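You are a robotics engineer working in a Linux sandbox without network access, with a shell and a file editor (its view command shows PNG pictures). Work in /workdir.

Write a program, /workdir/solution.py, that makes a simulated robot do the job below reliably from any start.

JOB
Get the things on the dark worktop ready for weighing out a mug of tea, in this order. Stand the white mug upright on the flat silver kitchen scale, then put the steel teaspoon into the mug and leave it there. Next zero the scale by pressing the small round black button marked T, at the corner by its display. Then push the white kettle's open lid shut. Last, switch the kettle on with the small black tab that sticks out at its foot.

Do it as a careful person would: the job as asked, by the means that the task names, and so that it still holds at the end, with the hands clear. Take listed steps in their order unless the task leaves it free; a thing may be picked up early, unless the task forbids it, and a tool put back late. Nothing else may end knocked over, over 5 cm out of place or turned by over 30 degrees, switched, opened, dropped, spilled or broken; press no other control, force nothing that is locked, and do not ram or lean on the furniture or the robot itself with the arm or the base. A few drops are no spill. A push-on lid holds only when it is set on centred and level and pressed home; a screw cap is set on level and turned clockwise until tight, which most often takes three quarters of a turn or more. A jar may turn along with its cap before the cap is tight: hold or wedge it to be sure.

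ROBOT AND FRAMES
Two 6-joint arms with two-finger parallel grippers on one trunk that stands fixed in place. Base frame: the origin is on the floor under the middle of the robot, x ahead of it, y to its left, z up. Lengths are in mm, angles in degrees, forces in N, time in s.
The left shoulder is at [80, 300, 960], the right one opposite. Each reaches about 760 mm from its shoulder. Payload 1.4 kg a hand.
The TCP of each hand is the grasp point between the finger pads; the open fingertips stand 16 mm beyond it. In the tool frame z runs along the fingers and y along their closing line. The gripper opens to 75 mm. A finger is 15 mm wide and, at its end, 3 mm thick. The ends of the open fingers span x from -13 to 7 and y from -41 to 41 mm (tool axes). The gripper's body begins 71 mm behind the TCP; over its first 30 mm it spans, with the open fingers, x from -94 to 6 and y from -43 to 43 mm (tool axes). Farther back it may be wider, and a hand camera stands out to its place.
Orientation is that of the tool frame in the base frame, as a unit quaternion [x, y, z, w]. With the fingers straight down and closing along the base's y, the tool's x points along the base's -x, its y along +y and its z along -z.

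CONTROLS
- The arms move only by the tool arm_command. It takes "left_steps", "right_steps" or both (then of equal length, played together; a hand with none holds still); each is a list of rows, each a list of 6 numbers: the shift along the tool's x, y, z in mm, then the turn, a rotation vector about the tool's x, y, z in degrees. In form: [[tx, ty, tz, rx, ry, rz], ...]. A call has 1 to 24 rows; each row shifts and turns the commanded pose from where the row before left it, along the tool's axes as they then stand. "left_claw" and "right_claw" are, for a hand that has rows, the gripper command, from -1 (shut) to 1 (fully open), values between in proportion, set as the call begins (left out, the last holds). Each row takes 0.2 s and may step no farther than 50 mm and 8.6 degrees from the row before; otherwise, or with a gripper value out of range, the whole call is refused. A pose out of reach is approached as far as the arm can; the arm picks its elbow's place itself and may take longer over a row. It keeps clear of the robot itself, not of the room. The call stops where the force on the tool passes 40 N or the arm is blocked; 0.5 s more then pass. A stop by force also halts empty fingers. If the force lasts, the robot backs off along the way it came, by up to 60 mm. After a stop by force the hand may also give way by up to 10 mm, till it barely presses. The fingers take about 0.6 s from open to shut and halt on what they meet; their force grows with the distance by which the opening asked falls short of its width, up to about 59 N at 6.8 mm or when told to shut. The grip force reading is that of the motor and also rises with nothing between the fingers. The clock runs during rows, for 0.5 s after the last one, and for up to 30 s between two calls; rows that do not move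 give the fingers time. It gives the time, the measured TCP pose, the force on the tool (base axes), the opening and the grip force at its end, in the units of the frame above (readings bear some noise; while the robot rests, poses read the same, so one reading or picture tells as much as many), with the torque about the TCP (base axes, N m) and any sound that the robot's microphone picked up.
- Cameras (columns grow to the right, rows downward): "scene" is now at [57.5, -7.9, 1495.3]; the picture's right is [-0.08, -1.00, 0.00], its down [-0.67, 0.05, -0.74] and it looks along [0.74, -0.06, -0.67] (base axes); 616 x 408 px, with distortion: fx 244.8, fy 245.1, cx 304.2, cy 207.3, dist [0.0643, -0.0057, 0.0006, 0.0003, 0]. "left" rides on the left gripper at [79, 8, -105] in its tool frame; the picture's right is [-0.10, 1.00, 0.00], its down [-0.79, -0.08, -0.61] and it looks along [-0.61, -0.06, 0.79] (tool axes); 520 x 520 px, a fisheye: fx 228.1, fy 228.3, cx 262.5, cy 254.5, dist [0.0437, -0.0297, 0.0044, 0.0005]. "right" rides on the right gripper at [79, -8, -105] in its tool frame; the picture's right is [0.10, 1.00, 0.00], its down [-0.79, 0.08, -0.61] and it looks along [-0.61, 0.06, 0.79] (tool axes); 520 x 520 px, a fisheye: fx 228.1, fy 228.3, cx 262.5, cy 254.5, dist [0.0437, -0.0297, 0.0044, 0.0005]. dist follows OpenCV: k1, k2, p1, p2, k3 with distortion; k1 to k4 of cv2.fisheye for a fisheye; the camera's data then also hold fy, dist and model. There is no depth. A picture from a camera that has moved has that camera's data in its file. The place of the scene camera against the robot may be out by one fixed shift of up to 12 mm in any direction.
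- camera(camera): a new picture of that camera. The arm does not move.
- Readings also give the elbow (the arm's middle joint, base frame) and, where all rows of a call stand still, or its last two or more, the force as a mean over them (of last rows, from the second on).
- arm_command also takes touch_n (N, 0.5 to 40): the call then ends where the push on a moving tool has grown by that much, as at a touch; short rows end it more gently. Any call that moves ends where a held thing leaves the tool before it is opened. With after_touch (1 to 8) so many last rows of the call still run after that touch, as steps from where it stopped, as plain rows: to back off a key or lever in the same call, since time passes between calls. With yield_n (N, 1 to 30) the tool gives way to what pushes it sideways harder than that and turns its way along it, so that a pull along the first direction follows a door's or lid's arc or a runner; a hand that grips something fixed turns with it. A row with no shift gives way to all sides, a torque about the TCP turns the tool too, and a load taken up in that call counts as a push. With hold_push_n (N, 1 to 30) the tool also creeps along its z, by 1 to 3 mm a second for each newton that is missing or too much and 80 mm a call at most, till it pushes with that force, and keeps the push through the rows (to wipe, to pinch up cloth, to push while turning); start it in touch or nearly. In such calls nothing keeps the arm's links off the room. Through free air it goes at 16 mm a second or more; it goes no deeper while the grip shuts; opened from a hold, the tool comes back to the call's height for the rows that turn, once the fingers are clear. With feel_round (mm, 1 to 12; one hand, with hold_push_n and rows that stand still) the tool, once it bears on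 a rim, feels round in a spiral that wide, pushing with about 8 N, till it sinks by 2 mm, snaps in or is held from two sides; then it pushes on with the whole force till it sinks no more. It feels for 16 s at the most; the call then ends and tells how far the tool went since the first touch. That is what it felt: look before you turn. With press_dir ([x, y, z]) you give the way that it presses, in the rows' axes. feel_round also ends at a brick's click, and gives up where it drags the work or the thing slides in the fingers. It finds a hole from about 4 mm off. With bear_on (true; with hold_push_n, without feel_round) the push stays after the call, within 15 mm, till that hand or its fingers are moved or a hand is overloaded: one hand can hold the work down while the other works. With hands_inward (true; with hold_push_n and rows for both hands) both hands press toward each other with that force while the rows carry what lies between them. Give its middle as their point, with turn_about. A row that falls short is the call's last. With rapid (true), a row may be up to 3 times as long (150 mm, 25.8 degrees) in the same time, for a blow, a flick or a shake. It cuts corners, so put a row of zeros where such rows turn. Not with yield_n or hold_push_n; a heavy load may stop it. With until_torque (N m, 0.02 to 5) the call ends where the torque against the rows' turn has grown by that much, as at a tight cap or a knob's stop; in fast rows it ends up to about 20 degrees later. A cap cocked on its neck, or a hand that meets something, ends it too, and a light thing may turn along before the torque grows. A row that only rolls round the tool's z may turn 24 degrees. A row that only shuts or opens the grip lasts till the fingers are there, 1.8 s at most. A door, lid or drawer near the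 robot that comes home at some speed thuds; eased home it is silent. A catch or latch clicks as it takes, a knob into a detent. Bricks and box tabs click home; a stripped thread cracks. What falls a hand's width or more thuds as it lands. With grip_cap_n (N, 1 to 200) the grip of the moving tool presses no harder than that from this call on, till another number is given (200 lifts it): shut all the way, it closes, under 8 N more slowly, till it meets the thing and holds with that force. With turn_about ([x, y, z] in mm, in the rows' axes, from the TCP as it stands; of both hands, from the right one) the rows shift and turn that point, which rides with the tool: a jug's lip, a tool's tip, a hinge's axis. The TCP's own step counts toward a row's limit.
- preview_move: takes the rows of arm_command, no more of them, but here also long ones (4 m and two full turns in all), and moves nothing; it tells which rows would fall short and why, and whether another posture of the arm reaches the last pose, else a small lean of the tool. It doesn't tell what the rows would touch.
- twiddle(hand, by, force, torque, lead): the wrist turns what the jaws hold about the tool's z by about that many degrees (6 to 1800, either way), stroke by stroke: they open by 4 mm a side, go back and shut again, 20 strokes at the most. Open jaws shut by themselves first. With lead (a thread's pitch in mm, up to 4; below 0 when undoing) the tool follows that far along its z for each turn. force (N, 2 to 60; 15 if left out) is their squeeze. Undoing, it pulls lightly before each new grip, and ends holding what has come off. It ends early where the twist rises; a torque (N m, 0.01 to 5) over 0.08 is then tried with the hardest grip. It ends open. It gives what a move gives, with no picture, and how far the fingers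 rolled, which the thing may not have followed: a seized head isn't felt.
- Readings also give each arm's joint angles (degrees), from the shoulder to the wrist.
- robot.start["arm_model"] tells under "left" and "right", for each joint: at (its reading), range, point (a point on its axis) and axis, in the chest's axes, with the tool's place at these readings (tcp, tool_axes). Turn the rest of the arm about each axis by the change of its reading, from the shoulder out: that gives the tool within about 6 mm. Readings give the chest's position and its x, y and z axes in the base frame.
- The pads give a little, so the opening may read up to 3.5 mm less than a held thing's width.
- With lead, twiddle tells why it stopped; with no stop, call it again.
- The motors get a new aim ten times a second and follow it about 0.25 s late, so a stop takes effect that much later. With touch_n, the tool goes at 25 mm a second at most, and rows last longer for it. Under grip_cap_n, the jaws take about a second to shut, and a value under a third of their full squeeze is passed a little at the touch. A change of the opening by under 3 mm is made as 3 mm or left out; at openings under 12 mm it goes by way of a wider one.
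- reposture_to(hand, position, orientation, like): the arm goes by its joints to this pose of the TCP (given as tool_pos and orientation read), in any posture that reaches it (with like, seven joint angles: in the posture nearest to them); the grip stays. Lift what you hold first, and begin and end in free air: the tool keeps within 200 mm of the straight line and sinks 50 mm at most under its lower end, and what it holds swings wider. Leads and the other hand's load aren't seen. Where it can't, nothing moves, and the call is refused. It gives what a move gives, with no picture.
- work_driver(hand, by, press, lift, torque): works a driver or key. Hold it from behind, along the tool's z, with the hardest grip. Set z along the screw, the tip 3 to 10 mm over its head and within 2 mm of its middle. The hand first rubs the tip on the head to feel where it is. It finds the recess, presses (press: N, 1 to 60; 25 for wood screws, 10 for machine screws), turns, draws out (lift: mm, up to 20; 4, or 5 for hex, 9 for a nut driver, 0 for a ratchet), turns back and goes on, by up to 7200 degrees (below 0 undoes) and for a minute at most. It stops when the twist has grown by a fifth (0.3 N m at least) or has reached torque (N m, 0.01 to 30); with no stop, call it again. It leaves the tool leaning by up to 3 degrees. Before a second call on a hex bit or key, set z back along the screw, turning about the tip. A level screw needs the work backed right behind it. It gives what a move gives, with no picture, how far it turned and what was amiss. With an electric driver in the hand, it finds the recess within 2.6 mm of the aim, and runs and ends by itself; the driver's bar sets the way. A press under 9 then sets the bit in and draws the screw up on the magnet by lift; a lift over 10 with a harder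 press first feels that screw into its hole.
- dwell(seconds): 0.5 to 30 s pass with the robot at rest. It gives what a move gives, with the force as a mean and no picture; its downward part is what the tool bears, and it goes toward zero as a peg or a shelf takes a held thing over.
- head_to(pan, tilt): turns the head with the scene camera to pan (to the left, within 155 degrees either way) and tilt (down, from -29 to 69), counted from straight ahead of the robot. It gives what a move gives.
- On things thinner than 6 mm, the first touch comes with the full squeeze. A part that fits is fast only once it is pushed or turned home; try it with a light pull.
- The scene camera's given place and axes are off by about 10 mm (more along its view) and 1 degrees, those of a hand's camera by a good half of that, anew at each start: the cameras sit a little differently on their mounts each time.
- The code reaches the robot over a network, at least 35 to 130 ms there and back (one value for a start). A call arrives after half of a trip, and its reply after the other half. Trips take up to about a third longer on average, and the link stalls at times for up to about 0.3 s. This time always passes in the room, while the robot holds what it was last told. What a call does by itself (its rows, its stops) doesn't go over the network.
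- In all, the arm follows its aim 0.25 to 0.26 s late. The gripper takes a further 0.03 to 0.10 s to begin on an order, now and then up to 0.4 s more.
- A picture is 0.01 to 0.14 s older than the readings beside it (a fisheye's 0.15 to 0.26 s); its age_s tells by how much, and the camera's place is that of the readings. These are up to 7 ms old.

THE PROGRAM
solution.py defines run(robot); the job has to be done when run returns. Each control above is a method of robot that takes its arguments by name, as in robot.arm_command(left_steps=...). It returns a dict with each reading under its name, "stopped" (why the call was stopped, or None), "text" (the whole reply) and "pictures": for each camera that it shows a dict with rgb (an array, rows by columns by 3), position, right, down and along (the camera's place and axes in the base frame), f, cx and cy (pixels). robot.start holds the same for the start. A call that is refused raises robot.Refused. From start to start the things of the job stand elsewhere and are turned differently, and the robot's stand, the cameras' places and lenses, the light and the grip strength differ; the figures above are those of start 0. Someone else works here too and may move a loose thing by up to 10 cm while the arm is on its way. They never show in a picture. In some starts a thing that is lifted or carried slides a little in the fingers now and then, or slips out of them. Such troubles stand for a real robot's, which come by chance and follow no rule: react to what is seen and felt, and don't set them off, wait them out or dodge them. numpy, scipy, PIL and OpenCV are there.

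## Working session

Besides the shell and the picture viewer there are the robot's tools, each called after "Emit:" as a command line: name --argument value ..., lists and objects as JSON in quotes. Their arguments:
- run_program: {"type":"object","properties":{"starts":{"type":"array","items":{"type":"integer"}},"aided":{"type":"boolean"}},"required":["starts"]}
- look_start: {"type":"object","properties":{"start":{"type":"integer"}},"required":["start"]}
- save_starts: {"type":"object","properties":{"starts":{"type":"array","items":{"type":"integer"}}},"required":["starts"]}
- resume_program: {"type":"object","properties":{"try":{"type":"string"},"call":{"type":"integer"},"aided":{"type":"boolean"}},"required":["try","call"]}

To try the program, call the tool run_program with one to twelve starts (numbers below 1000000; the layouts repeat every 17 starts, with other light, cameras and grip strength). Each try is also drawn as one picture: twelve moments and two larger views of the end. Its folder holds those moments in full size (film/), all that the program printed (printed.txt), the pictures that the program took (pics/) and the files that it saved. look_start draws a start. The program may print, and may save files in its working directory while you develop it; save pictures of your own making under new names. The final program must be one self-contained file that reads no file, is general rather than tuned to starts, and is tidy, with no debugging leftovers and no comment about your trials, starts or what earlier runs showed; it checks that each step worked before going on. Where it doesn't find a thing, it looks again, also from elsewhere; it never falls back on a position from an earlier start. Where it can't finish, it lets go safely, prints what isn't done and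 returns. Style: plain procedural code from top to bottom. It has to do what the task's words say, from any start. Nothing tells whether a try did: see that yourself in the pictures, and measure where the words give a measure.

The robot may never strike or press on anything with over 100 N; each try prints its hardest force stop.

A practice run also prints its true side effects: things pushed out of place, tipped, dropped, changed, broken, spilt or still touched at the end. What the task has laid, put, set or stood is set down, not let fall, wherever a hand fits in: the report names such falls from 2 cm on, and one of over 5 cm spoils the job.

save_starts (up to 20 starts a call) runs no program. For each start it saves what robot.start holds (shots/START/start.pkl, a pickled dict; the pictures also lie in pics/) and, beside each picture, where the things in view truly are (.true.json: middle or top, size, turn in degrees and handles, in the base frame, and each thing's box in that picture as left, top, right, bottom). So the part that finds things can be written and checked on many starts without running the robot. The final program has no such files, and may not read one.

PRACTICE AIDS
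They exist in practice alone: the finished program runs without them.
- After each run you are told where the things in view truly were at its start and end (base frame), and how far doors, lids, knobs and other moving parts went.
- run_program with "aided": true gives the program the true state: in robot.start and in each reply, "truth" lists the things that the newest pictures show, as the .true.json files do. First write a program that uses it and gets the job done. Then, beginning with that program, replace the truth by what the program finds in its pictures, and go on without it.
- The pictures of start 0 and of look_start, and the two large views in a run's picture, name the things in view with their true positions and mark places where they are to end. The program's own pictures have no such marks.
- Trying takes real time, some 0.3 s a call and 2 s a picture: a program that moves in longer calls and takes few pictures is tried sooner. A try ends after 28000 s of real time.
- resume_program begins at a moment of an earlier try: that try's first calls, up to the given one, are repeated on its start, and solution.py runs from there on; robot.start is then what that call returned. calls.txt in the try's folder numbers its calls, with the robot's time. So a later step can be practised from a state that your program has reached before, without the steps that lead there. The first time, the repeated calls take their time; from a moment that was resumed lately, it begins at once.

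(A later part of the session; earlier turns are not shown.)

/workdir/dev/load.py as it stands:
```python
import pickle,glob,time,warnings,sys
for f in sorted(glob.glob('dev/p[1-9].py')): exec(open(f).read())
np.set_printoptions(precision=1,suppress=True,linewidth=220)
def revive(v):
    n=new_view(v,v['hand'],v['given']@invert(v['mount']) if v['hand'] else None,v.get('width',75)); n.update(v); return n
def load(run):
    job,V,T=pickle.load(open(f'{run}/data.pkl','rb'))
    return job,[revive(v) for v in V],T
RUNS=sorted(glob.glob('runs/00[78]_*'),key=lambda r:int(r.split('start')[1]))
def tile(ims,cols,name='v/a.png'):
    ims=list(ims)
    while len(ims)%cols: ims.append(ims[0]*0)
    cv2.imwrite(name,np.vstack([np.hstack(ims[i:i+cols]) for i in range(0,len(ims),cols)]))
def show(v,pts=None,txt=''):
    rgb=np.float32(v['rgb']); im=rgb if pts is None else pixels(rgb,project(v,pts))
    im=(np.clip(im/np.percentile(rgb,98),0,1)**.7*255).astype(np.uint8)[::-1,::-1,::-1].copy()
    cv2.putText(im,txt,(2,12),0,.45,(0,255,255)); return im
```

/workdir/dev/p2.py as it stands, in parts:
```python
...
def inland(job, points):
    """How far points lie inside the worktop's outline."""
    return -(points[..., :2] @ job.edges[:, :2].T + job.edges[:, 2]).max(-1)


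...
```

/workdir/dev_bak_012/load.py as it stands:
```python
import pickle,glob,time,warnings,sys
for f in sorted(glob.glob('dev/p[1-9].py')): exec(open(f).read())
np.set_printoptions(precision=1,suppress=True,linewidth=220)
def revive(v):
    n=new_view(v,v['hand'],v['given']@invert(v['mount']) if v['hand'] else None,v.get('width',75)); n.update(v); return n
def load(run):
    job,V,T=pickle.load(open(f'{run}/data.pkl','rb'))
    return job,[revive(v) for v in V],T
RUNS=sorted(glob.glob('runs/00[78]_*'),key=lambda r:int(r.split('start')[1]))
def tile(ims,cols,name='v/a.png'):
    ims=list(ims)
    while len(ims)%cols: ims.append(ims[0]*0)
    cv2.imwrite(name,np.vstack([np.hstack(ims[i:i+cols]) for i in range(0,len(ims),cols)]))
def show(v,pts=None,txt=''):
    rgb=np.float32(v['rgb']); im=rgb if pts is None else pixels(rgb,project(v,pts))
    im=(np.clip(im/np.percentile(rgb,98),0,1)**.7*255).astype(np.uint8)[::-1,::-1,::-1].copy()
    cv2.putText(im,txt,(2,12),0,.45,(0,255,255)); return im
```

Emit:
run_program --starts '[60,61,62,63,64,65,66]'

```text
start 60: the program ran to its end; ended at 353 s after 172 calls; force stops 0; side effects: none; picture: runs/013_start60/film.png
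truly, at the start (base frame, mm): mug middle [529.0, -482.0, 957.0], turned -138.0 degrees; kitchen scale pan top [587.0, 42.0, 928.0], turned 180.0 degrees; teaspoon middle [469.0, -233.0, 917.0], turned 66.0 degrees; tea mug top [542.0, -470.0, 917.0], turned -138.0 degrees; kitchen scale tare button middle [532.0, 146.0, 929.0], slid to -0.0 (shut 0.0, open 2.0); kettle lid middle [713.0, -305.0, 1182.0], turned to 82.0 degrees (shut 0.0, open 82.0); kettle switch middle [615.0, -307.0, 948.0], turned to 0.0 degrees (shut 0.0, open 14.0); kitchen scale middle [587.0, 60.0, 919.0], turned 180.0 degrees
truly, at the end (base frame, mm): mug middle [588.0, 38.0, 975.0], turned -49.0 degrees; kitchen scale pan top [587.0, 42.0, 928.0], turned 180.0 degrees; teaspoon middle [597.0, 67.0, 1001.0], turned -144.0 degrees; tea mug top [576.0, 52.0, 935.0], turned -49.0 degrees; kitchen scale tare button middle [532.0, 146.0, 929.0], slid to -0.0 (shut 0.0, open 2.0); kettle lid middle [713.0, -255.0, 1125.0], turned to -0.0 degrees (shut 0.0, open 82.0); kettle switch middle [617.0, -307.0, 939.0], turned to 14.0 degrees (shut 0.0, open 14.0); dial middle [700.0, -480.0, 958.0], turned to 0.0 degrees (shut 0.0, open 355.0); kitchen timer middle [700.0, -480.0, 927.0], turned -90.0 degrees
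truly, parts that move: kitchen scale tare button slides from 0 (shut) to 2 (open) mm: -0 at the start, -0 to 2 on the way, -0 at the end; kettle lid turns from 0 (shut) to 82 (open) degrees: 82 at the start, -0 to 82 on the way, -0 at the end; kettle switch turns from 0 (shut) to 14 (open) degrees: 0 at the start, 0 to 14 on the way, 14 at the end; dial turns from 0 (shut) to 355 (open) degrees: 0 at the start, 0 to 0 on the way, 0 at the end; top sink counter drawer slides from 0 (shut) to 475 (open) mm: 0 at the start, 0 to 0 on the way, 0 at the end; second sink counter drawer slides from 0 (shut) to 475 (open) mm: 0 at the start, 0 to 0 on the way, 0 at the end

start 61: the program ran to its end; ended at 365 s after 173 calls; force stops 0; side effects: none; picture: runs/013_start61/film.png
truly, at the start (base frame, mm): mug middle [544.0, -368.0, 957.0], turned -53.0 degrees; kitchen scale pan top [587.0, 42.0, 928.0], turned 180.0 degrees; teaspoon middle [529.0, -112.0, 917.0], turned -18.0 degrees; tea mug top [533.0, -354.0, 917.0], turned -53.0 degrees; kitchen scale tare button middle [532.0, 146.0, 929.0], slid to -0.0 (shut 0.0, open 2.0); kettle lid middle [713.0, -305.0, 1182.0], turned to 82.0 degrees (shut 0.0, open 82.0); kettle switch middle [615.0, -307.0, 948.0], turned to 0.0 degrees (shut 0.0, open 14.0); kitchen scale middle [587.0, 60.0, 919.0], turned 180.0 degrees
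truly, at the end (base frame, mm): mug middle [583.0, 32.0, 975.0], turned -50.0 degrees; teaspoon middle [591.0, 58.0, 999.0], turned -136.0 degrees; tea mug top [572.0, 46.0, 935.0], turned -50.0 degrees; kitchen scale tare button middle [533.0, 146.0, 929.0], slid to -0.0 (shut 0.0, open 2.0); kettle lid middle [713.0, -255.0, 1125.0], turned to -0.0 degrees (shut 0.0, open 82.0); kettle switch middle [617.0, -307.0, 939.0], turned to 14.0 degrees (shut 0.0, open 14.0); dial middle [700.0, -480.0, 958.0], turned to 0.0 degrees (shut 0.0, open 355.0); kitchen timer middle [700.0, -480.0, 927.0], turned -90.0 degrees
truly, parts that move: kitchen scale tare button slides from 0 (shut) to 2 (open) mm: -0 at the start, -0 to 2 on the way, -0 at the end; kettle lid turns from 0 (shut) to 82 (open) degrees: 82 at the start, -0 to 82 on the way, -0 at the end; kettle switch turns from 0 (shut) to 14 (open) degrees: 0 at the start, 0 to 14 on the way, 14 at the end; dial turns from 0 (shut) to 355 (open) degrees: 0 at the start, 0 to 0 on the way, 0 at the end; top sink counter drawer slides from 0 (shut) to 475 (open) mm: 0 at the start, 0 to 0 on the way, 0 at the end; second sink counter drawer slides from 0 (shut) to 475 (open) mm: 0 at the start, 0 to 0 on the way, 0 at the end

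start 62: the program ran to its end; ended at 362 s after 180 calls; force stops 0; side effects: none; picture: runs/013_start62/film.png
truly, at the start (base frame, mm): mug middle [506.0, -484.0, 957.0], turned -6.0 degrees; kitchen scale pan top [587.0, 42.0, 928.0], turned 180.0 degrees; teaspoon middle [499.0, -253.0, 917.0], turned -72.0 degrees; tea mug top [488.0, -482.0, 917.0], turned -6.0 degrees; kitchen scale tare button middle [532.0, 146.0, 929.0], slid to -0.0 (shut 0.0, open 2.0); kettle lid middle [713.0, -305.0, 1182.0], turned to 82.0 degrees (shut 0.0, open 82.0); kettle switch middle [615.0, -307.0, 948.0], turned to 0.0 degrees (shut 0.0, open 14.0); kitchen scale middle [587.0, 60.0, 919.0], turned 180.0 degrees
truly, at the end (base frame, mm): mug middle [596.0, 51.0, 975.0], turned 29.0 degrees; kitchen scale pan top [588.0, 42.0, 928.0], turned 180.0 degrees; teaspoon middle [596.0, 60.0, 1000.0], turned -157.0 degrees; tea mug top [580.0, 42.0, 935.0], turned 29.0 degrees; kitchen scale tare button middle [533.0, 146.0, 929.0], slid to -0.0 (shut 0.0, open 2.0); kettle lid middle [713.0, -255.0, 1125.0], turned to -0.0 degrees (shut 0.0, open 82.0); kettle switch middle [616.0, -307.0, 939.0], turned to 14.0 degrees (shut 0.0, open 14.0); dial middle [700.0, -480.0, 958.0], turned to 0.0 degrees (shut 0.0, open 355.0); kitchen timer middle [700.0, -480.0, 927.0], turned -90.0 degrees
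truly, parts that move: kitchen scale tare button slides from 0 (shut) to 2 (open) mm: -0 at the start, -0 to 2 on the way, -0 at the end; kettle lid turns from 0 (shut) to 82 (open) degrees: 82 at the start, -0 to 82 on the way, -0 at the end; kettle switch turns from 0 (shut) to 14 (open) degrees: 0 at the start, 0 to 14 on the way, 14 at the end; dial turns from 0 (shut) to 355 (open) degrees: 0 at the start, 0 to 0 on the way, 0 at the end; top sink counter drawer slides from 0 (shut) to 475 (open) mm: 0 at the start, 0 to 0 on the way, 0 at the end; second sink counter drawer slides from 0 (shut) to 475 (open) mm: 0 at the start, 0 to 0 on the way, 0 at the end

start 63: the program ran to its end; ended at 388 s after 195 calls; force stops 0; side effects: none; picture: runs/013_start63/film.png
truly, at the start (base frame, mm): mug middle [553.0, -219.0, 957.0], turned 89.0 degrees; kitchen scale pan top [637.0, 192.0, 928.0], turned 180.0 degrees; teaspoon middle [507.0, 35.0, 917.0], turned -79.0 degrees; tea mug top [553.0, -237.0, 917.0], turned 89.0 degrees; kitchen scale tare button middle [582.0, 296.0, 929.0], slid to -0.0 (shut 0.0, open 2.0); kettle lid middle [763.0, -155.0, 1182.0], turned to 82.0 degrees (shut 0.0, open 82.0); kettle switch middle [665.0, -157.0, 948.0], turned to 0.0 degrees (shut 0.0, open 14.0); kitchen scale middle [637.0, 210.0, 919.0], turned 180.0 degrees; kitchen timer middle [750.0, -330.0, 927.0], turned -90.0 degrees; dial middle [750.0, -330.0, 958.0], turned to 0.0 degrees (shut 0.0, open 355.0); top sink counter drawer middle [719.0, -89.0, 787.0], slid to 0.0 (shut 0.0, open 475.0); kettle base middle [762.0, -102.0, 921.0], turned -90.0 degrees; kettle middle [762.0, -133.0, 1024.0], turned -90.0 degrees
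truly, at the end (base frame, mm): mug middle [657.0, 196.0, 975.0], turned 40.0 degrees; kitchen scale pan top [638.0, 192.0, 928.0], turned 180.0 degrees; teaspoon middle [663.0, 174.0, 999.0], turned 150.0 degrees; tea mug top [644.0, 185.0, 935.0], turned 40.0 degrees; kitchen scale tare button middle [583.0, 296.0, 929.0], slid to -0.0 (shut 0.0, open 2.0); kettle lid middle [763.0, -105.0, 1125.0], turned to -0.0 degrees (shut 0.0, open 82.0); kettle switch middle [667.0, -157.0, 939.0], turned to 14.0 degrees (shut 0.0, open 14.0)
truly, parts that move: kitchen scale tare button slides from 0 (shut) to 2 (open) mm: -0 at the start, -0 to 2 on the way, -0 at the end; kettle lid turns from 0 (shut) to 82 (open) degrees: 82 at the start, -0 to 82 on the way, -0 at the end; kettle switch turns from 0 (shut) to 14 (open) degrees: 0 at the start, 0 to 14 on the way, 14 at the end; dial turns from 0 (shut) to 355 (open) degrees: 0 at the start, 0 to 0 on the way, 0 at the end; top sink counter drawer slides from 0 (shut) to 475 (open) mm: 0 at the start, 0 to 0 on the way, 0 at the end; second sink counter drawer slides from 0 (shut) to 475 (open) mm: 0 at the start, 0 to 0 on the way, 0 at the end

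start 64: the program ran to its end; ended at 287 s after 150 calls; force stops 0; side effects: teaspoon on the floor; picture: runs/013_start64/film.png
truly, at the start (base frame, mm): mug middle [546.0, -355.0, 957.0], turned -84.0 degrees; kitchen scale pan top [587.0, 42.0, 928.0], turned 180.0 degrees; teaspoon middle [451.0, -99.0, 917.0], turned 72.0 degrees; kitchen scale tare button middle [532.0, 146.0, 929.0], slid to -0.0 (shut 0.0, open 2.0); kettle lid middle [713.0, -305.0, 1182.0], turned to 82.0 degrees (shut 0.0, open 82.0); kettle switch middle [615.0, -307.0, 948.0], turned to 0.0 degrees (shut 0.0, open 14.0); kitchen scale middle [587.0, 60.0, 919.0], turned 180.0 degrees; top sink counter drawer middle [669.0, -239.0, 787.0], slid to 0.0 (shut 0.0, open 475.0); kettle base middle [712.0, -252.0, 921.0], turned -90.0 degrees; kettle middle [712.0, -283.0, 1024.0], turned -90.0 degrees; kitchen timer middle [700.0, -480.0, 927.0], turned -90.0 degrees; dial middle [700.0, -480.0, 958.0], turned to 0.0 degrees (shut 0.0, open 355.0); second sink counter drawer middle [669.0, -239.0, 641.0], slid to 0.0 (shut 0.0, open 475.0)
truly, at the end (base frame, mm): mug middle [597.0, 49.0, 975.0], turned -5.0 degrees; kitchen scale pan top [588.0, 42.0, 928.0], turned -180.0 degrees; teaspoon middle [435.0, 6.0, 7.0], turned 174.0 degrees; tea mug top [579.0, 51.0, 935.0], turned -5.0 degrees; kitchen scale tare button middle [533.0, 146.0, 929.0], slid to -0.0 (shut 0.0, open 2.0); kettle lid middle [713.0, -305.0, 1182.0], turned to 82.0 degrees (shut 0.0, open 82.0); kettle switch middle [615.0, -307.0, 948.0], turned to 0.0 degrees (shut 0.0, open 14.0); dial middle [700.0, -480.0, 958.0], turned to 0.0 degrees (shut 0.0, open 355.0); kitchen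 timer middle [700.0, -480.0, 927.0], turned -90.0 degrees
truly, parts that move: kitchen scale tare button slides from 0 (shut) to 2 (open) mm: -0 at the start, -0 to -0 on the way, -0 at the end; kettle lid turns from 0 (shut) to 82 (open) degrees: 82 at the start, 82 to 82 on the way, 82 at the end; kettle switch turns from 0 (shut) to 14 (open) degrees: 0 at the start, 0 to 0 on the way, 0 at the end; top sink counter drawer slides from 0 (shut) to 475 (open) mm: 0 at the start, 0 to 0 on the way, 0 at the end; dial turns from 0 (shut) to 355 (open) degrees: 0 at the start, 0 to 0 on the way, 0 at the end; second sink counter drawer slides from 0 (shut) to 475 (open) mm: 0 at the start, 0 to 0 on the way, 0 at the end; tap spout turns from 0 (shut) to 60 (open) degrees: 0 at the start, 0 to 0 on the way, 0 at the end
Stopped: the spoon was not found. Not done: put the spoon into the mug, zero the scale, shut the kettle's lid, switch the kettle on.

start 65: the program ran to its end; ended at 408 s after 203 calls; force stops 0; side effects: none; picture: runs/013_start65/film.png
truly, at the start (base frame, mm): mug middle [565.0, -306.0, 957.0], turned -19.0 degrees; kitchen scale pan top [637.0, 192.0, 928.0], turned 180.0 degrees; teaspoon middle [495.0, -48.0, 917.0], turned 97.0 degrees; tea mug top [548.0, -300.0, 917.0], turned -19.0 degrees; kitchen scale tare button middle [582.0, 296.0, 929.0], slid to -0.0 (shut 0.0, open 2.0); kettle lid middle [763.0, -155.0, 1182.0], turned to 82.0 degrees (shut 0.0, open 82.0); kettle switch middle [665.0, -157.0, 948.0], turned to 0.0 degrees (shut 0.0, open 14.0); kitchen scale middle [637.0, 210.0, 919.0], turned 180.0 degrees; kitchen timer middle [750.0, -330.0, 927.0], turned -90.0 degrees; dial middle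 [750.0, -330.0, 958.0], turned to 0.0 degrees (shut 0.0, open 355.0); top sink counter drawer middle [719.0, -89.0, 787.0], slid to 0.0 (shut 0.0, open 475.0); kettle base middle [762.0, -102.0, 921.0], turned -90.0 degrees; kettle middle [762.0, -133.0, 1024.0], turned -90.0 degrees
truly, at the end (base frame, mm): mug middle [655.0, 194.0, 975.0], turned 15.0 degrees; kitchen scale pan top [638.0, 192.0, 928.0], turned 180.0 degrees; teaspoon middle [613.0, 191.0, 1000.0], turned -8.0 degrees; tea mug top [638.0, 189.0, 935.0], turned 15.0 degrees; kitchen scale tare button middle [583.0, 296.0, 929.0], slid to -0.0 (shut 0.0, open 2.0); kettle lid middle [763.0, -105.0, 1125.0], turned to -0.0 degrees (shut 0.0, open 82.0); kettle switch middle [667.0, -157.0, 939.0], turned to 14.0 degrees (shut 0.0, open 14.0); kitchen scale middle [638.0, 210.0, 919.0], turned 180.0 degrees
truly, parts that move: kitchen scale tare button slides from 0 (shut) to 2 (open) mm: -0 at the start, -0 to 2 on the way, -0 at the end; kettle lid turns from 0 (shut) to 82 (open) degrees: 82 at the start, -0 to 82 on the way, -0 at the end; kettle switch turns from 0 (shut) to 14 (open) degrees: 0 at the start, 0 to 14 on the way, 14 at the end; dial turns from 0 (shut) to 355 (open) degrees: 0 at the start, 0 to 0 on the way, 0 at the end; top sink counter drawer slides from 0 (shut) to 475 (open) mm: 0 at the start, 0 to 0 on the way, 0 at the end; second sink counter drawer slides from 0 (shut) to 475 (open) mm: 0 at the start, 0 to 0 on the way, 0 at the end

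start 66: the program ran to its end; ended at 354 s after 173 calls; force stops 0; side effects: none; picture: runs/013_start66/film.png
truly, at the start (base frame, mm): mug middle [485.0, -418.0, 957.0], turned -80.0 degrees; kitchen scale pan top [587.0, 42.0, 928.0], turned 180.0 degrees; teaspoon middle [494.0, -265.0, 917.0], turned 79.0 degrees; tea mug top [482.0, -400.0, 917.0], turned -80.0 degrees; kitchen scale tare button middle [532.0, 146.0, 929.0], slid to -0.0 (shut 0.0, open 2.0); kettle lid middle [713.0, -305.0, 1182.0], turned to 82.0 degrees (shut 0.0, open 82.0); kettle switch middle [615.0, -307.0, 948.0], turned to 0.0 degrees (shut 0.0, open 14.0); kitchen scale middle [587.0, 60.0, 919.0], turned 180.0 degrees
truly, at the end (base frame, mm): mug middle [601.0, 48.0, 975.0], turned 0.0 degrees; kitchen scale pan top [588.0, 42.0, 928.0], turned 180.0 degrees; teaspoon middle [601.0, 59.0, 999.0], turned -140.0 degrees; tea mug top [583.0, 48.0, 935.0], turned 0.0 degrees; kitchen scale tare button middle [533.0, 146.0, 929.0], slid to -0.0 (shut 0.0, open 2.0); kettle lid middle [713.0, -255.0, 1125.0], turned to -0.0 degrees (shut 0.0, open 82.0); kettle switch middle [617.0, -307.0, 939.0], turned to 14.0 degrees (shut 0.0, open 14.0); dial middle [700.0, -480.0, 958.0], turned to 0.0 degrees (shut 0.0, open 355.0); kitchen timer middle [700.0, -480.0, 927.0], turned -90.0 degrees
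truly, parts that move: kitchen scale tare button slides from 0 (shut) to 2 (open) mm: -0 at the start, -0 to 2 on the way, -0 at the end; kettle lid turns from 0 (shut) to 82 (open) degrees: 82 at the start, -0 to 82 on the way, -0 at the end; kettle switch turns from 0 (shut) to 14 (open) degrees: 0 at the start, 0 to 14 on the way, 14 at the end; dial turns from 0 (shut) to 355 (open) degrees: 0 at the start, 0 to 0 on the way, 0 at the end; top sink counter drawer slides from 0 (shut) to 475 (open) mm: 0 at the start, 0 to 0 on the way, 0 at the end; second sink counter drawer slides from 0 (shut) to 475 (open) mm: 0 at the start, 0 to 0 on the way, 0 at the end
```

```bash
cd /workdir; python3 dev/brief.py 'runs/013_*'; grep -n "put_spoon_in_mug" -A60 runs/013_start64/log.txt | cut -c1-230
```

```text
013_start60 | mu rF 1.8 | sp rF 1.8 <#120 tip[540.4 147.4 18.0] heard: click> lid:T <#140 tip[691.2 -285.1 271.6] heard: click> lid:F <#165 tip[615.6 -305.8 30.5] heard: click> 
013_start61 | mu rF 1.2 | sp rF 2.9 <#122 tip[527.4 143.1 17.6] heard: click> lid:T <#143 tip[678.1 -291.0 268.7] heard: click> lid:F <#166 tip[603.3 -309.7 29.7] heard: click> 
013_start62 | mu rF 1.5 | sp rF 1.6 <#127 tip[530.5 155.9 18.6] heard: click> lid:T <#147 tip[692.0 -275.8 271.3] heard: click> lid:F <#173 tip[616.4 -300.4 30.8] heard: click> 
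013_start63 | mu rh 3.5 | mu lF 1.1 | sp lF 2.1 <#144 tip[590.4 293.0 19.2] heard: click> lid:T <#164 tip[739.6 -141.4 276.8] heard: click> lid:F <#188 tip[667.2 -165.9 29.7] heard: click> 
013_start64 | mu rF 1.5 | sp rF 1.7 <#89 tip[402.8 -123.2 82.8] the held thing left the tool> SURVEY SURVEY Stopped: the spoon was not found. Not done: put the spoon into the mug, zero the scale, shut the kettle's lid, switch the kettle on.
013_start65 | mu rh 3.5 | mu lF 0.7 | sp rF 3.6 <#153 tip[570.3 295.7 17.1] heard: click> lid:T <#173 tip[725.6 -134.8 279.1] heard: click> lid:F <#196 tip[653.2 -157.0 28.5] heard: click> 
013_start66 | mu rF 1.3 | sp rF 1.6 <#123 tip[534.9 145.7 17.5] heard: click> lid:T <#143 tip[686.1 -286.3 270.2] heard: click> lid:F <#166 tip[613.1 -307.0 29.8] heard: click> 
67:put_spoon_in_mug 
68-  search spoon near 453 -92 906
69-    #65 t133 l  tip[303.0 481.0 132.6] F3 lag[-1 -0 -0 0 0 0] w75.0 g0    miss[1 0 -0]
70-    #66 t137 r  tip[450.3 -93.8 147.7] F-3 lag[2 3 -1 -0 -0 -0] w75.0 g0    miss[-2 -3 1]
71-    #68 LOOK 13 right drift[-1.4 1.0 -0.8 -0.5 -0.3 -0.1]
72-    #69 t141 r  tip[453.0 -84.2 168.6] F-4 lag[1 0 0 0 0 0] w75.0 g0    miss[-1 -0 -0]
73-    #71 LOOK 14 right drift[-1.2 1.5 -1.1 -0.7 0.4 0.2]
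74-    #72 t147 r  tip[460.6 -94.7 169.5] F1 lag[0 1 -1 -0 -0 -0] w75.0 g0    miss[-0 -1 1]
75-    #74 LOOK 15 right drift[-1.9 3.4 -0.5 -0.8 -0.9 0.2]
76-  = [453 -91 906 yaw 74] (1.7s)
77-  plan_transfer spoon[453 -91 906 yaw 74]
78-  = right final=True cost 1.7 goal [585 67 1013 yaw -150] J[15 30 83 65 12 101] -> J[37 32 80 -5 -6 2] (0.1s)
79-  #75 t154 r  tip[447.5 -123.3 75.3] F1 lag[-1 -1 -4 0 1 -0] w75.0 g0    miss[1 1 5]
80-  #77 LOOK 16 right drift[1.0 1.5 -1.7 -1.3 -0.6 0.2]
81-  seen_in_place 
82-  = [453 -91 906 yaw 74] (0.0s)
83-  grasp 
84-    #78 t158 r W32 tip[447.7 -122.5 71.6] F0 lag[-0 -0 -3 0 1 -0] w31.5 g0   
85-    #79 t160 r  tip[447.2 -112.2 17.5] F1 lag[-2 2 -6 1 1 -0] w31.5 g0    miss[2 -3 3]
86-    #80 t162 r  tip[445.0 -111.0 10.5] F1 lag[-2 3 -2 0 0 0] w31.5 g0    miss[-0 -1 -4]
87-    #81 t163 r  tip[442.2 -108.6 10.8] F-1 lag[1 2 1 0 -0 0] w31.5 g0    miss[-3 1 -3]
88-    #82 t165 r  tip[444.8 -107.9 14.5] F0 lag[1 1 0 0 -0 0] w31.5 g0    miss[0 1 1]
89-    #83 t167 r  tip[448.1 -108.2 5.8] F3 lag[-2 -0 -7 -0 0 0] w31.5 g0    miss[3 1 7]
90-    #84 t169 r  tip[447.9 -107.8 5.6] F5 lag[-1 -1 -7 -0 0 0] w31.7 g0    EXERT -1.0
91-    #85 t172 r W0 tip[445.8 -108.1 5.3] F4 lag[0 -1 -6 -0 0 -0] w1.8 g36   
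92-    #86 t174 r  tip[445.8 -108.0 5.7] F4 lag[0 -1 -7 -1 0 -0] w1.8 g36    EXERT 0.2
93-    #87 t177 r  tip[444.8 -110.1 29.2] F-2 lag[1 -0 4 -0 -0 -0] w1.8 g36    miss[-0 -1 -11]
94-    #88 t179 r  tip[444.7 -110.0 37.5] F-2 lag[1 0 5 0 -1 -0] w1.8 g36    miss[-0 -0 -1]
95-  = True (0.1s)
96-  deliver 
97-    #89 t182 r  tip[402.8 -123.2 82.8] F1 lag[0 0 -0 0 -0 -0] w0.0 g14 stopped in row 12 (right hand): the held thing left the tool; the commanded pose is now the measured one heard: thud  miss[-171 -194 -136]
98-    #91 LOOK 17 right drift[1.1 -0.2 -1.3 -1.5 -0.6 -0.2]
99-  = None (0.3s)
100-  #92 t185 r  tip[404.0 -123.8 81.2] F-0 lag[0 0 -0 0 -0 0] w0.0 g14    EXERT 0.0
101-  #93 t187 r W13 tip[404.1 -124.0 81.2] F1 lag[-0 0 -0 -0 0 0] w14.1 g0   
102-  #94 t190 r W32 tip[404.2 -124.0 81.2] F-0 lag[-0 0 -0 0 0 0] w32.0 g0   
103-  #95 t192 r  tip[398.3 -131.6 136.3] F-4 lag[0 -5 24 0 0 0] w32.0 g0    miss[-1 5 -24]
104-  #96 t194 r W75 tip[398.4 -131.7 136.4] F-2 lag[0 -5 23 0 0 0] w74.9 g0   
105-  search spoon near 401 -105 906
106-    #97 t199 r  tip[390.9 -105.5 100.2] F-1 lag[-1 -4 26 0 -0 0] w74.9 g0    miss[1 4 -27]
107-    #99 LOOK 18 right drift[-1.2 1.0 -0.7 -0.6 -0.3 0.1]
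108-    #100 t203 r  tip[399.4 -100.0 120.1] F-2 lag[0 -5 27 0 0 0] w74.9 g0    miss[-0 5 -27]
109-    #102 LOOK 19 right drift[-1.6 0.6 -0.5 -0.9 0.2 0.2]
110-    #103 t209 r  tip[402.1 -100.8 123.9] F-2 lag[-1 -3 23 -0 0 -0] w74.9 g0    miss[1 3 -23]
111-    #105 LOOK 20 right drift[-1.3 2.6 -0.7 -0.7 -0.9 0.2]
112-    survey 
113-      #106 t215 r  tip[303.3 -477.0 108.5] F2 lag[-2 -4 24 -0 -0 0] w74.9 g0    miss[2 4 -24]
114-      #108 LOOK 21 None drift[]
115-      #109 t220 l  tip[490.7 380.0 158.3] F-4 lag[1 0 -1 0 1 1] w75.0 g0    miss[-1 -0 1]
116-      #111 LOOK 22 left drift[0.2 -1.4 1.8 -0.2 0.0 -0.1]
117-      #112 t224 l  tip[490.2 230.1 152.6] F-6 lag[1 -0 5 -0 -1 -0] w75.0 g0    miss[-1 0 -5]
118-      #114 LOOK 23 left drift[0.2 -0.1 0.6 -0.1 0.0 0.0]
119-      #115 t227 l  tip[488.4 78.8 160.6] F-4 lag[5 -1 -3 0 0 0] w75.0 g0    miss[-5 1 3]
120-      #117 LOOK 24 left drift[0.5 0.8 -0.8 0.2 0.1 -0.1]
121-      #118 t233 l  tip[302.6 481.7 131.7] F3 lag[-1 -1 1 0 -0 0] w75.0 g0    miss[1 1 -1]
122-      #119 t236 r  tip[490.5 -377.6 135.5] F-5 lag[1 -3 22 -0 1 -0] w74.9 g0    miss[-1 3 -22]
123-      #121 LOOK 25 right drift[0.1 -1.0 -0.4 0.1 -0.3 -0.1]
124-      #122 t240 r  tip[492.6 -208.3 137.5] F-0 lag[-1 -1 20 -0 1 0] w74.9 g0    miss[1 1 -20]
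125-      #124 LOOK 26 right drift[-0.3 0.4 -0.0 -0.2 -0.2 -0.1]
126-      #125 t244 r  tip[493.7 -36.2 139.3] F-2 lag[0 -1 19 -0 0 0] w74.9 g0    miss[-1 1 -19]
127-      #127 LOOK 27 right drift[-1.0 1.4 -2.1 -0.5 -0.1 -0.0]
```

View /workdir/runs/013_start64/film.png

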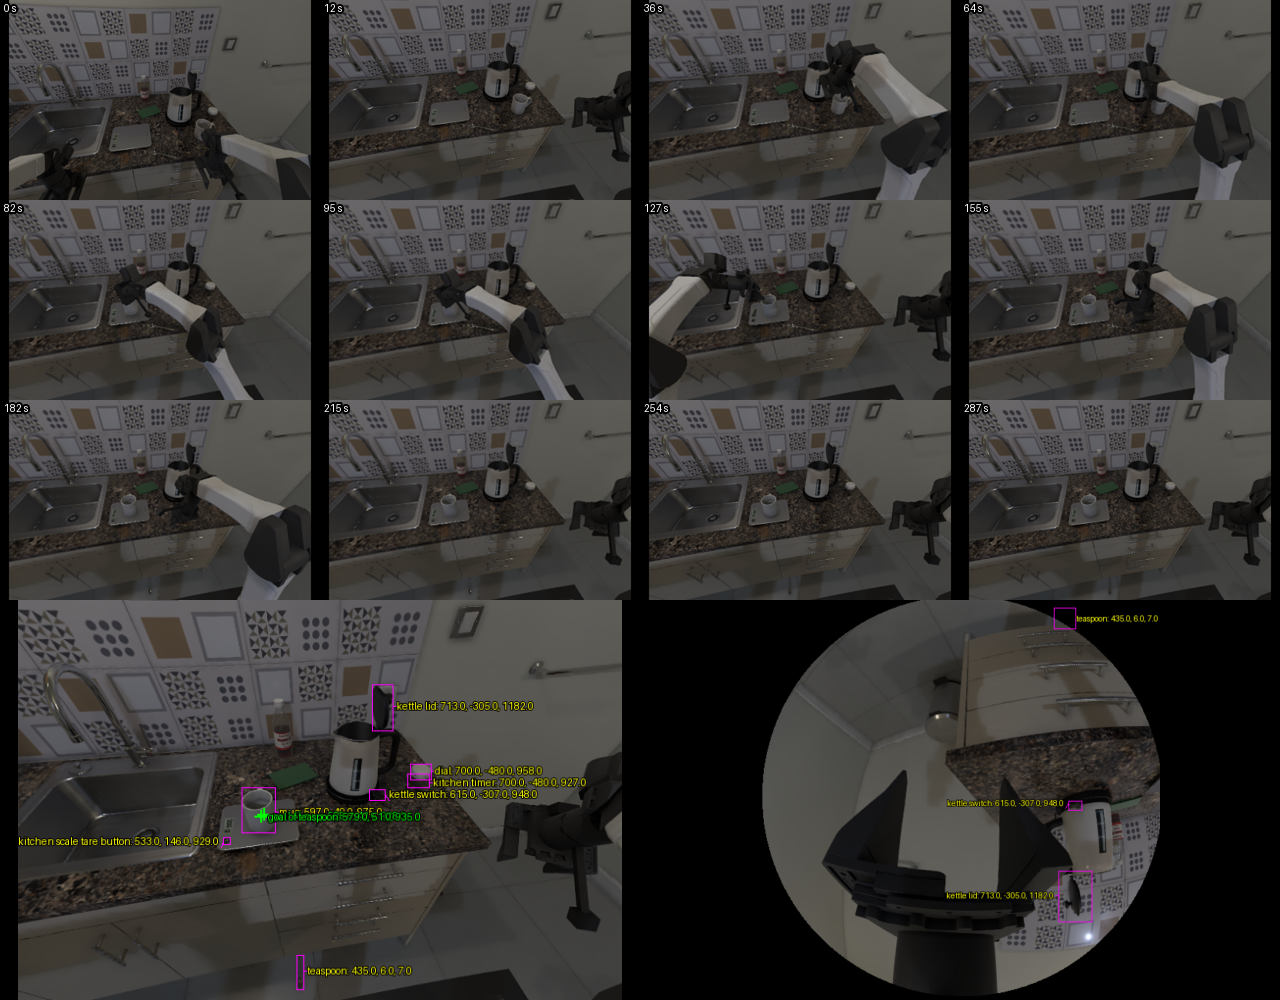

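```bash
cd /workdir; for r in runs/012_* runs/013_*; do echo $r; awk '/^put_spoon/{f=1} /^zero_scale/{f=0} f' $r/log.txt | grep -E "W0|left the tool|= (left|right) final" -A0 | cut -c1-170; done; grep -h "left the tool" runs/0*/log.txt | cut -c1-200; cat > dev/t.py <<'EOF'
exec(open('dev/load.py').read())
for r in ['runs/013_start64','runs/013_start65']:
  job,V,T=load(r)
  for y in (-400,-200,0,200):
    xs=np.arange(300,900.); d=inland(job,np.column_stack([xs,0*xs+y,0*xs])); print(r,y,xs[d>0][[0,-1]])
EOF
python3 dev/t.py; ls runs/013_start64 runs/013_start64/pics | head -70 | tr '\n' ' '
```

```text
runs/012_start52
  = right final=True cost 2.1 goal [625 107 1015 yaw 30] J[21 33 79 53 -8 -108] -> J[37 42 70 -14 -4 0] (0.3s)
--
    #124 t253 r W0 tip[545.2 -190.8 4.6] F3 lag[1 -1 -9 -0 0 -0] w6.4 g34   
runs/012_start54
  = right final=False cost 4.1 goal [515 0 907 yaw -100] J[24 38 76 23 -12 13] -> J[28 46 59 43 34 -42] (1.0s)
--
    #120 t237 r W0 tip[593.0 -91.8 0.9] F2 lag[-2 1 -9 -0 1 0] w6.4 g47   
--
  = left final=True cost 1.7 goal [643 183 1014 yaw 150] J[-24 45 59 62 -9 -103] -> J[-6 22 93 -8 -20 6] (0.2s)
--
    #159 t323 l W0 tip[514.7 17.2 5.7] F2 lag[3 -0 -12 1 0 0] w6.4 g42   
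runs/012_start55
  = right final=False cost 9.2 goal [515 125 908 yaw 80] J[19 51 54 31 13 -29] -> J[38 46 62 30 21 -39] (0.8s)
--
    #115 t220 r W0 tip[645.9 -75.9 1.7] F4 lag[-1 -0 -9 -0 1 -0] w1.8 g21   
--
  = left final=True cost 2.1 goal [662 174 1016 yaw 180] J[-27 40 62 60 -1 48] -> J[-15 29 109 -56 12 2] (0.2s)
--
    #152 t294 l W0 tip[508.6 113.7 2.6] F2 lag[3 -0 -10 0 0 -0] w6.6 g49   
runs/012_start56
  = left final=False cost 4.5 goal [515 0 908 yaw -80] J[-37 40 72 25 12 -13] -> J[-23 39 71 42 -36 47] (1.1s)
--
  = left final=False cost 4.6 goal [515 0 908 yaw -80] J[-44 47 59 31 16 -17] -> J[-23 39 71 42 -36 47] (0.9s)
--
    #160 t334 l W0 tip[522.9 -89.5 1.4] F2 lag[-0 3 -9 1 1 0] w6.2 g48   
--
  = left final=True cost 2.2 goal [651 174 1016 yaw 150] J[-24 43 62 61 -9 -105] -> J[-7 24 89 -7 -19 6] (0.1s)
--
    #204 t425 l W0 tip[513.7 17.2 14.2] F2 lag[-2 -0 -6 0 1 -0] w1.6 g23   
runs/012_start57
  = left final=False cost 4.7 goal [515 75 909 yaw -80] J[-32 39 74 23 9 -9] -> J[-14 35 77 46 -40 58] (1.1s)
--
    #129 t247 l W0 tip[560.9 8.5 1.1] F3 lag[-1 3 -9 1 1 0] w6.4 g44   
--
  = left final=True cost 2.2 goal [659 180 1016 yaw 150] J[-14 37 72 58 -11 -94] -> J[-6 26 87 -6 -20 6] (0.2s)
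--
    #167 t325 l W0 tip[509.7 96.7 5.8] F4 lag[1 1 -11 1 0 -0] w6.8 g39   
runs/012_start58
  = left final=False cost 7.0 goal [515 150 903 yaw 80] J[-29 53 51 31 -12 29] -> J[-10 36 75 56 -45 90] (0.9s)
--
    #136 t263 l W0 tip[609.2 -22.0 5.5] F4 lag[-3 2 -14 1 1 0] w6.3 g39   
--
  = left final=True cost 2.1 goal [670 173 1011 yaw 180] J[-23 39 66 60 -8 73] -> J[-15 31 107 -56 12 2] (0.2s)
--
    #171 t332 l W0 tip[518.6 126.9 3.7] F6 lag[1 -0 -10 0 1 -0] w6.6 g39   
runs/012_start59
  = right final=True cost 1.7 goal [594 41 1018 yaw -150] J[25 28 85 64 -11 -108] -> J[33 30 82 -5 -3 1] (0.2s)
--
    #85 t175 r W0 tip[478.9 -196.4 2.3] F5 lag[1 -0 -9 0 1 0] w0.0 g32   
--
  = right final=True cost 2.3 goal [593 42 1018 yaw -150] J[13 22 94 52 -12 -92] -> J[32 29 82 -5 1 0] (0.4s)
--
    #112 t232 r W0 tip[488.5 -287.6 3.5] F4 lag[1 0 -9 0 1 -0] w6.6 g46   
runs/012_start67
  = right final=False cost 4.7 goal [465 -200 914 yaw -100] J[25 37 75 29 -24 26] -> J[5 24 91 51 43 -69] (0.6s)
--
    #87 t176 r W0 tip[582.8 -112.5 -1.0] F1 lag[2 1 -5 0 0 -0] w6.5 g51   
--
  = right final=True cost 1.7 goal [592 31 1022 yaw -180] J[25 31 77 62 -7 -56] -> J[42 32 88 -25 -39 3] (0.4s)
--
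    #124 t254 r W0 tip[467.8 -182.6 0.7] F5 lag[4 -1 -9 -0 0 0] w6.5 g45   
runs/013_start60
  = right final=True cost 1.8 goal [592 58 1012 yaw -150] J[-5 23 93 60 11 109] -> J[35 32 80 -5 -5 1] (0.2s)
--
    #83 t170 r W0 tip[472.2 -249.9 4.4] F4 lag[-3 2 -11 0 1 0] w6.9 g41   
runs/013_start61
  = right final=True cost 2.9 goal [575 48 1018 yaw -150] J[33 40 66 70 -11 -109] -> J[35 27 86 -7 -5 2] (0.5s)
--
    #84 t179 r W0 tip[504.8 -112.6 4.9] F2 lag[2 -1 4 0 -1 -0] w6.5 g43   
runs/013_start62
  = right final=True cost 1.6 goal [589 58 1012 yaw -150] J[20 28 87 53 -12 -89] -> J[34 31 81 -6 -1 1] (0.1s)
--
    #86 t174 r W0 tip[502.7 -230.7 5.2] F4 lag[1 -0 -9 -0 1 0] w6.4 g45   
runs/013_start63
  = left final=True cost 2.1 goal [661 177 1016 yaw 150] J[-20 40 67 59 -10 -101] -> J[-6 26 87 -6 -20 6] (0.1s)
--
    #109 t215 l W0 tip[508.6 48.1 5.8] F4 lag[1 0 -14 1 1 0] w6.8 g36   
runs/013_start64
  = right final=True cost 1.7 goal [585 67 1013 yaw -150] J[15 30 83 65 12 101] -> J[37 32 80 -5 -6 2] (0.1s)
--
    #85 t172 r W0 tip[445.8 -108.1 5.3] F4 lag[0 -1 -6 -0 0 -0] w1.8 g36   
--
    #89 t182 r  tip[402.8 -123.2 82.8] F1 lag[0 0 -0 0 -0 -0] w0.0 g14 stopped in row 12 (right hand): the held thing left the tool; the commanded pose is now the measure
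runs/013_start65
  = right final=True cost 3.6 goal [631 191 1022 yaw -0] J[24 35 71 62 -3 106] -> J[41 57 59 -35 1 -8] (0.5s)
--
    #115 t225 r W0 tip[490.6 -67.2 3.0] F3 lag[1 1 -4 -0 -0 -0] w6.4 g42   
runs/013_start66
  = right final=True cost 1.6 goal [594 48 1021 yaw -150] J[-9 23 92 53 12 92] -> J[35 31 79 -4 -8 2] (0.1s)
--
    #84 t171 r W0 tip[489.4 -281.7 3.8] F3 lag[3 0 -11 -0 0 -0] w6.4 g42   
#151 t291 r  tip[492.9 -206.2 25.7] F-1 lag[0 0 0 0 0 0] w0.0 g16 stopped in row 11 (right hand): the held thing left the tool; the commanded pose is now the measured one   miss[-3 -2 -14]
#214 t408 r  tip[475.9 -216.7 23.0] F-2 lag[-0 0 0 -0 0 0] w0.0 g44 stopped in row 13 (right hand): the held thing left the tool; the commanded pose is now the measured one   miss[-3 -2 -17]
    #73 t147 l  tip[527.0 -139.4 132.3] F1 lag[0 -0 0 -0 -0 -0] w0.0 g44 stopped in row 10 (left hand): the held thing left the tool; the commanded pose is now the measured one   miss[4 -5 19]
    #89 t182 r  tip[402.8 -123.2 82.8] F1 lag[0 0 -0 0 -0 -0] w0.0 g14 stopped in row 12 (right hand): the held thing left the tool; the commanded pose is now the measured one heard: thud  miss[-171 -
runs/013_start64 -400 [445. 757.]
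runs/013_start64 -200 [428. 820.]
runs/013_start64 0 [418. 853.]
runs/013_start64 200 [417. 863.]
runs/013_start65 -400 [515. 787.]
runs/013_start65 -200 [462. 817.]
runs/013_start65 0 [462. 834.]
runs/013_start65 200 [462. 852.]
runs/013_start64: calls.txt data.pkl film film.png log.txt pics printed.txt solution.py  runs/013_start64/pics: 000_left.json 000_left.png 000_right.json 000_right.png 000_scene.json 000_scene.png 009_scene.json 009_scene.png 012_left.json 012_left.png 016_left.json 016_left.png 019_left.json 019_left.png 025_right.json 025_right.png 028_right.json 028_right.png 032_right.json 032_right.png 038_right.json 038_right.png 052_right.json 052_right.png 054_scene.json 054_scene.png 075_left.json 075_left.png 078_left.json 078_left.png 082_left.json 082_left.png 087_right.json 087_right.png 090_right.json 090_right.png 094_right.json 094_right.png 098_right.json 098_right.png 115_right.json 115_right.png 124_right.json 124_right.png 128_right.json 128_right.png 131_right.json 131_right.png 135_scene.json 135_scene.png 138_left.json 138_left.png 141_left.json 141_left.png 145_left.json 145_left.png 149_right.json 149_right.png 153_right.json 
```

```bash
cd /workdir; sed -n 80,92p runs/013_start64/calls.txt | cut -c1-400; grep -n "grasp" -A14 runs/012_start56/log.txt | tail -32 | cut -c1-150; grep -n "W0 tip\[645.9" -B8 -A12 runs/012_start55/log.txt | cut -c1-150
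```

```text
80 161.7 s arm_command
81 163.3 s arm_command
82 165.0 s arm_command
83 167.2 s arm_command
84 168.9 s arm_command
85 172.5 s arm_command
86 174.2 s arm_command
87 176.9 s arm_command
88 178.6 s arm_command
89 182.1 s arm_command
90 183.3 s dwell
91 183.4 s camera
92 185.2 s arm_command
--
169:  grasp 
170-    #155 t323 l W32 tip[470.6 -70.9 50.2] F-0 lag[2 0 -2 -0 0 0] w31.5 g0   
171-    #156 t324 l  tip[473.7 -71.5 49.8] F-2 lag[2 0 -2 0 0 0] w31.5 g0    miss[-0 -0 0]
172-    #157 t327 l  tip[521.8 -89.6 13.2] F-2 lag[2 2 -3 0 0 -0] w31.5 g0    miss[1 -1 1]
173-    #158 t329 l  tip[521.9 -89.1 1.9] F5 lag[1 3 -9 0 0 -0] w31.5 g0    miss[1 -1 6]
174-    #159 t330 l  tip[521.9 -88.8 1.4] F4 lag[1 2 -9 0 1 0] w31.5 g0    EXERT -1.0
175-    #160 t334 l W0 tip[522.9 -89.5 1.4] F2 lag[-0 3 -9 1 1 0] w6.2 g48   
176-    #161 t336 l  tip[524.1 -90.9 2.0] F0 lag[-1 4 -9 1 1 0] w6.2 g48    EXERT 0.2
177-    #162 t339 l  tip[518.5 -86.4 30.2] F-4 lag[1 3 -2 0 0 0] w6.2 g49    miss[-2 2 -8]
178-    #163 t340 l  tip[520.8 -87.5 32.9] F-0 lag[1 2 2 -0 -0 1] w6.2 g48    miss[0 0 -4]
179-    #164 t342 l  tip[521.9 -87.6 36.6] F0 lag[-0 2 3 -0 -0 1] w6.2 g48    miss[1 0 -1]
180-  = True (0.1s)
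181-  deliver 
182-    #165 t346 l  tip[471.3 9.0 61.8] F1 lag[41 18 -25 -8 -3 -31] w6.2 g48   
183-    #166 t351 l  tip[509.1 26.9 38.7] F-4 lag[2 -2 -1 -0 -0 -0] w6.2 g48    miss[-2 2 1]
--
213:  grasp 
214-    #195 t408 l W32 tip[501.1 37.3 71.6] F-3 lag[-0 -2 -2 -0 1 0] w31.5 g0   
215-    #196 t410 l  tip[500.4 33.5 70.6] F-3 lag[-0 -2 -2 -0 1 0] w31.5 g0    miss[0 -0 -0]
216-    #197 t412 l  tip[512.1 16.9 18.8] F2 lag[-1 -2 -5 0 1 0] w31.5 g0    miss[0 0 3]
217-    #198 t414 l  tip[510.5 16.1 12.4] F-1 lag[0 -1 -2 -0 0 0] w31.5 g0    miss[-1 -1 -3]
218-    #199 t415 l  tip[512.4 15.6 13.0] F0 lag[-1 -0 0 0 -0 0] w31.5 g0    miss[1 -1 -2]
219-    #200 t417 l  tip[512.6 15.9 11.0] F-0 lag[-1 0 5 0 -0 -0] w31.5 g0    miss[1 -1 -4]
220-    #201 t418 l  tip[511.2 16.5 10.7] F-0 lag[-1 0 9 0 -1 -0] w31.5 g0    miss[-1 -0 -4]
221-    #202 t420 l  tip[511.0 17.4 9.4] F4 lag[0 -0 -1 0 -0 -0] w31.5 g0    miss[-1 1 10]
222-    #203 t422 l  tip[510.8 17.4 9.2] F4 lag[0 -0 -1 0 -0 -0] w31.5 g0    EXERT -1.0
223-    #204 t425 l W0 tip[513.7 17.2 14.2] F2 lag[-2 -0 -6 0 1 -0] w1.6 g23   
224-    #205 t427 l  tip[512.6 16.7 13.0] F-2 lag[-1 0 -5 0 1 0] w1.6 g22    EXERT 0.2
225-    #206 t429 l  tip[511.1 17.7 38.5] F-2 lag[-1 -1 -2 -0 1 0] w1.4 g23    miss[-1 1 -3]
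226-  = True (0.1s)
227-  deliver 
116-  = [645 -51 908 yaw 89] (0.0s)
117-  grasp 
118-    #109 t208 r W32 tip[606.0 -107.3 55.6] F1 lag[-1 -2 -6 0 1 0] w32.2 g0   
119-    #110 t209 r  tip[604.8 -107.8 51.4] F1 lag[-0 -1 -7 0 1 -0] w32.2 g0    miss[-1 -0 1]
120-    #111 t212 r  tip[646.7 -79.7 10.8] F-2 lag[-1 1 -4 -0 1 -0] w32.2 g0    miss[1 -3 -2]
121-    #112 t213 r  tip[646.4 -76.9 12.6] F-2 lag[-1 1 -4 -0 0 -0] w32.2 g0    miss[0 1 -0]
122-    #113 t215 r  tip[645.0 -77.4 4.8] F6 lag[-1 1 -12 -0 0 -0] w32.2 g0    miss[-1 -0 8]
123-    #114 t217 r  tip[644.7 -77.5 4.4] F2 lag[-0 1 -11 -0 1 -0] w32.2 g0    EXERT -1.0
124:    #115 t220 r W0 tip[645.9 -75.9 1.7] F4 lag[-1 -0 -9 -0 1 -0] w1.8 g21   
125-    #116 t222 r  tip[646.6 -75.9 1.9] F-1 lag[-2 -0 -9 -1 1 -0] w1.8 g22    EXERT 0.2
126-    #117 t225 r  tip[644.0 -77.7 33.8] F-2 lag[-0 0 -3 -0 0 0] w1.8 g22    miss[-2 -1 -5]
127-    #118 t226 r  tip[645.8 -77.2 39.4] F-2 lag[-0 0 -4 0 0 0] w1.8 g21    miss[0 0 1]
128-  = True (0.1s)
129-  deliver 
130-    #119 t231 r  tip[514.6 98.5 30.8] F-1 lag[-3 1 8 1 -1 1] w1.8 g22    miss[3 -1 -8]
131-    #121 LOOK 24 right drift[2.1 -4.8 -4.2 -0.8 -0.9 -0.4]
132-    #122 t234 r  tip[511.8 97.4 32.3] F-2 lag[-2 3 13 1 -1 0] w1.8 g22    miss[-1 -2 -5]
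133-    #123 t236 r  tip[511.9 100.5 42.0] F-0 lag[-1 2 9 1 -0 0] w1.8 g21    miss[-0 1 4]
134-    #124 t239 r  tip[511.4 101.8 2.1] F1 lag[-1 1 6 1 0 -0] w1.8 g21    miss[-1 2 4]
135-    #125 t240 r  tip[511.5 101.3 1.9] F-0 lag[-1 1 6 1 -0 -0] w1.8 g21    EXERT -0.0
136-    #127 LOOK 25 right drift[2.1 -4.8 -4.2 -0.8 -0.9 -0.4]
```

```bash
cd /workdir; cat > dev/exp2.py <<'EOF'
import numpy as np
from scipy.spatial.transform import Rotation
def run(robot):
    r = robot.dwell(seconds=0.5)
    hand = min(("left","right"), key=lambda h: r[h+"_width"])
    def say(t): print(t, np.round(r[hand+"_tool_pos"],1), r[hand+"_contact_force"], r[hand+"_width"], r[hand+"_grasp_force"], r["stopped"])
    R = Rotation.from_quat(r[hand+"_orientation"]).as_matrix()
    say("start"); robot.camera(camera=hand)
    for i in range(3):
        r = robot.arm_command(**{hand+"_steps": [list(R.T@[0,0,-1.5])+[0,0,0]]*2+[[0]*6]}); say("down")
    robot.camera(camera=hand)
    r = robot.arm_command(**{hand+"_steps": [[0]*6]*7, hand+"_claw": -1}, grip_cap_n=18); say("shut")
    r = robot.arm_command(**{hand+"_steps": [list(R.T@[0,0,4])+[0,0,0]]*14+[[0]*6]}); say("up")
    r = robot.dwell(seconds=0.5); robot.camera(camera=hand)
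EOF
cp dev/exp2.py solution.py
```

```text
(no output)
```

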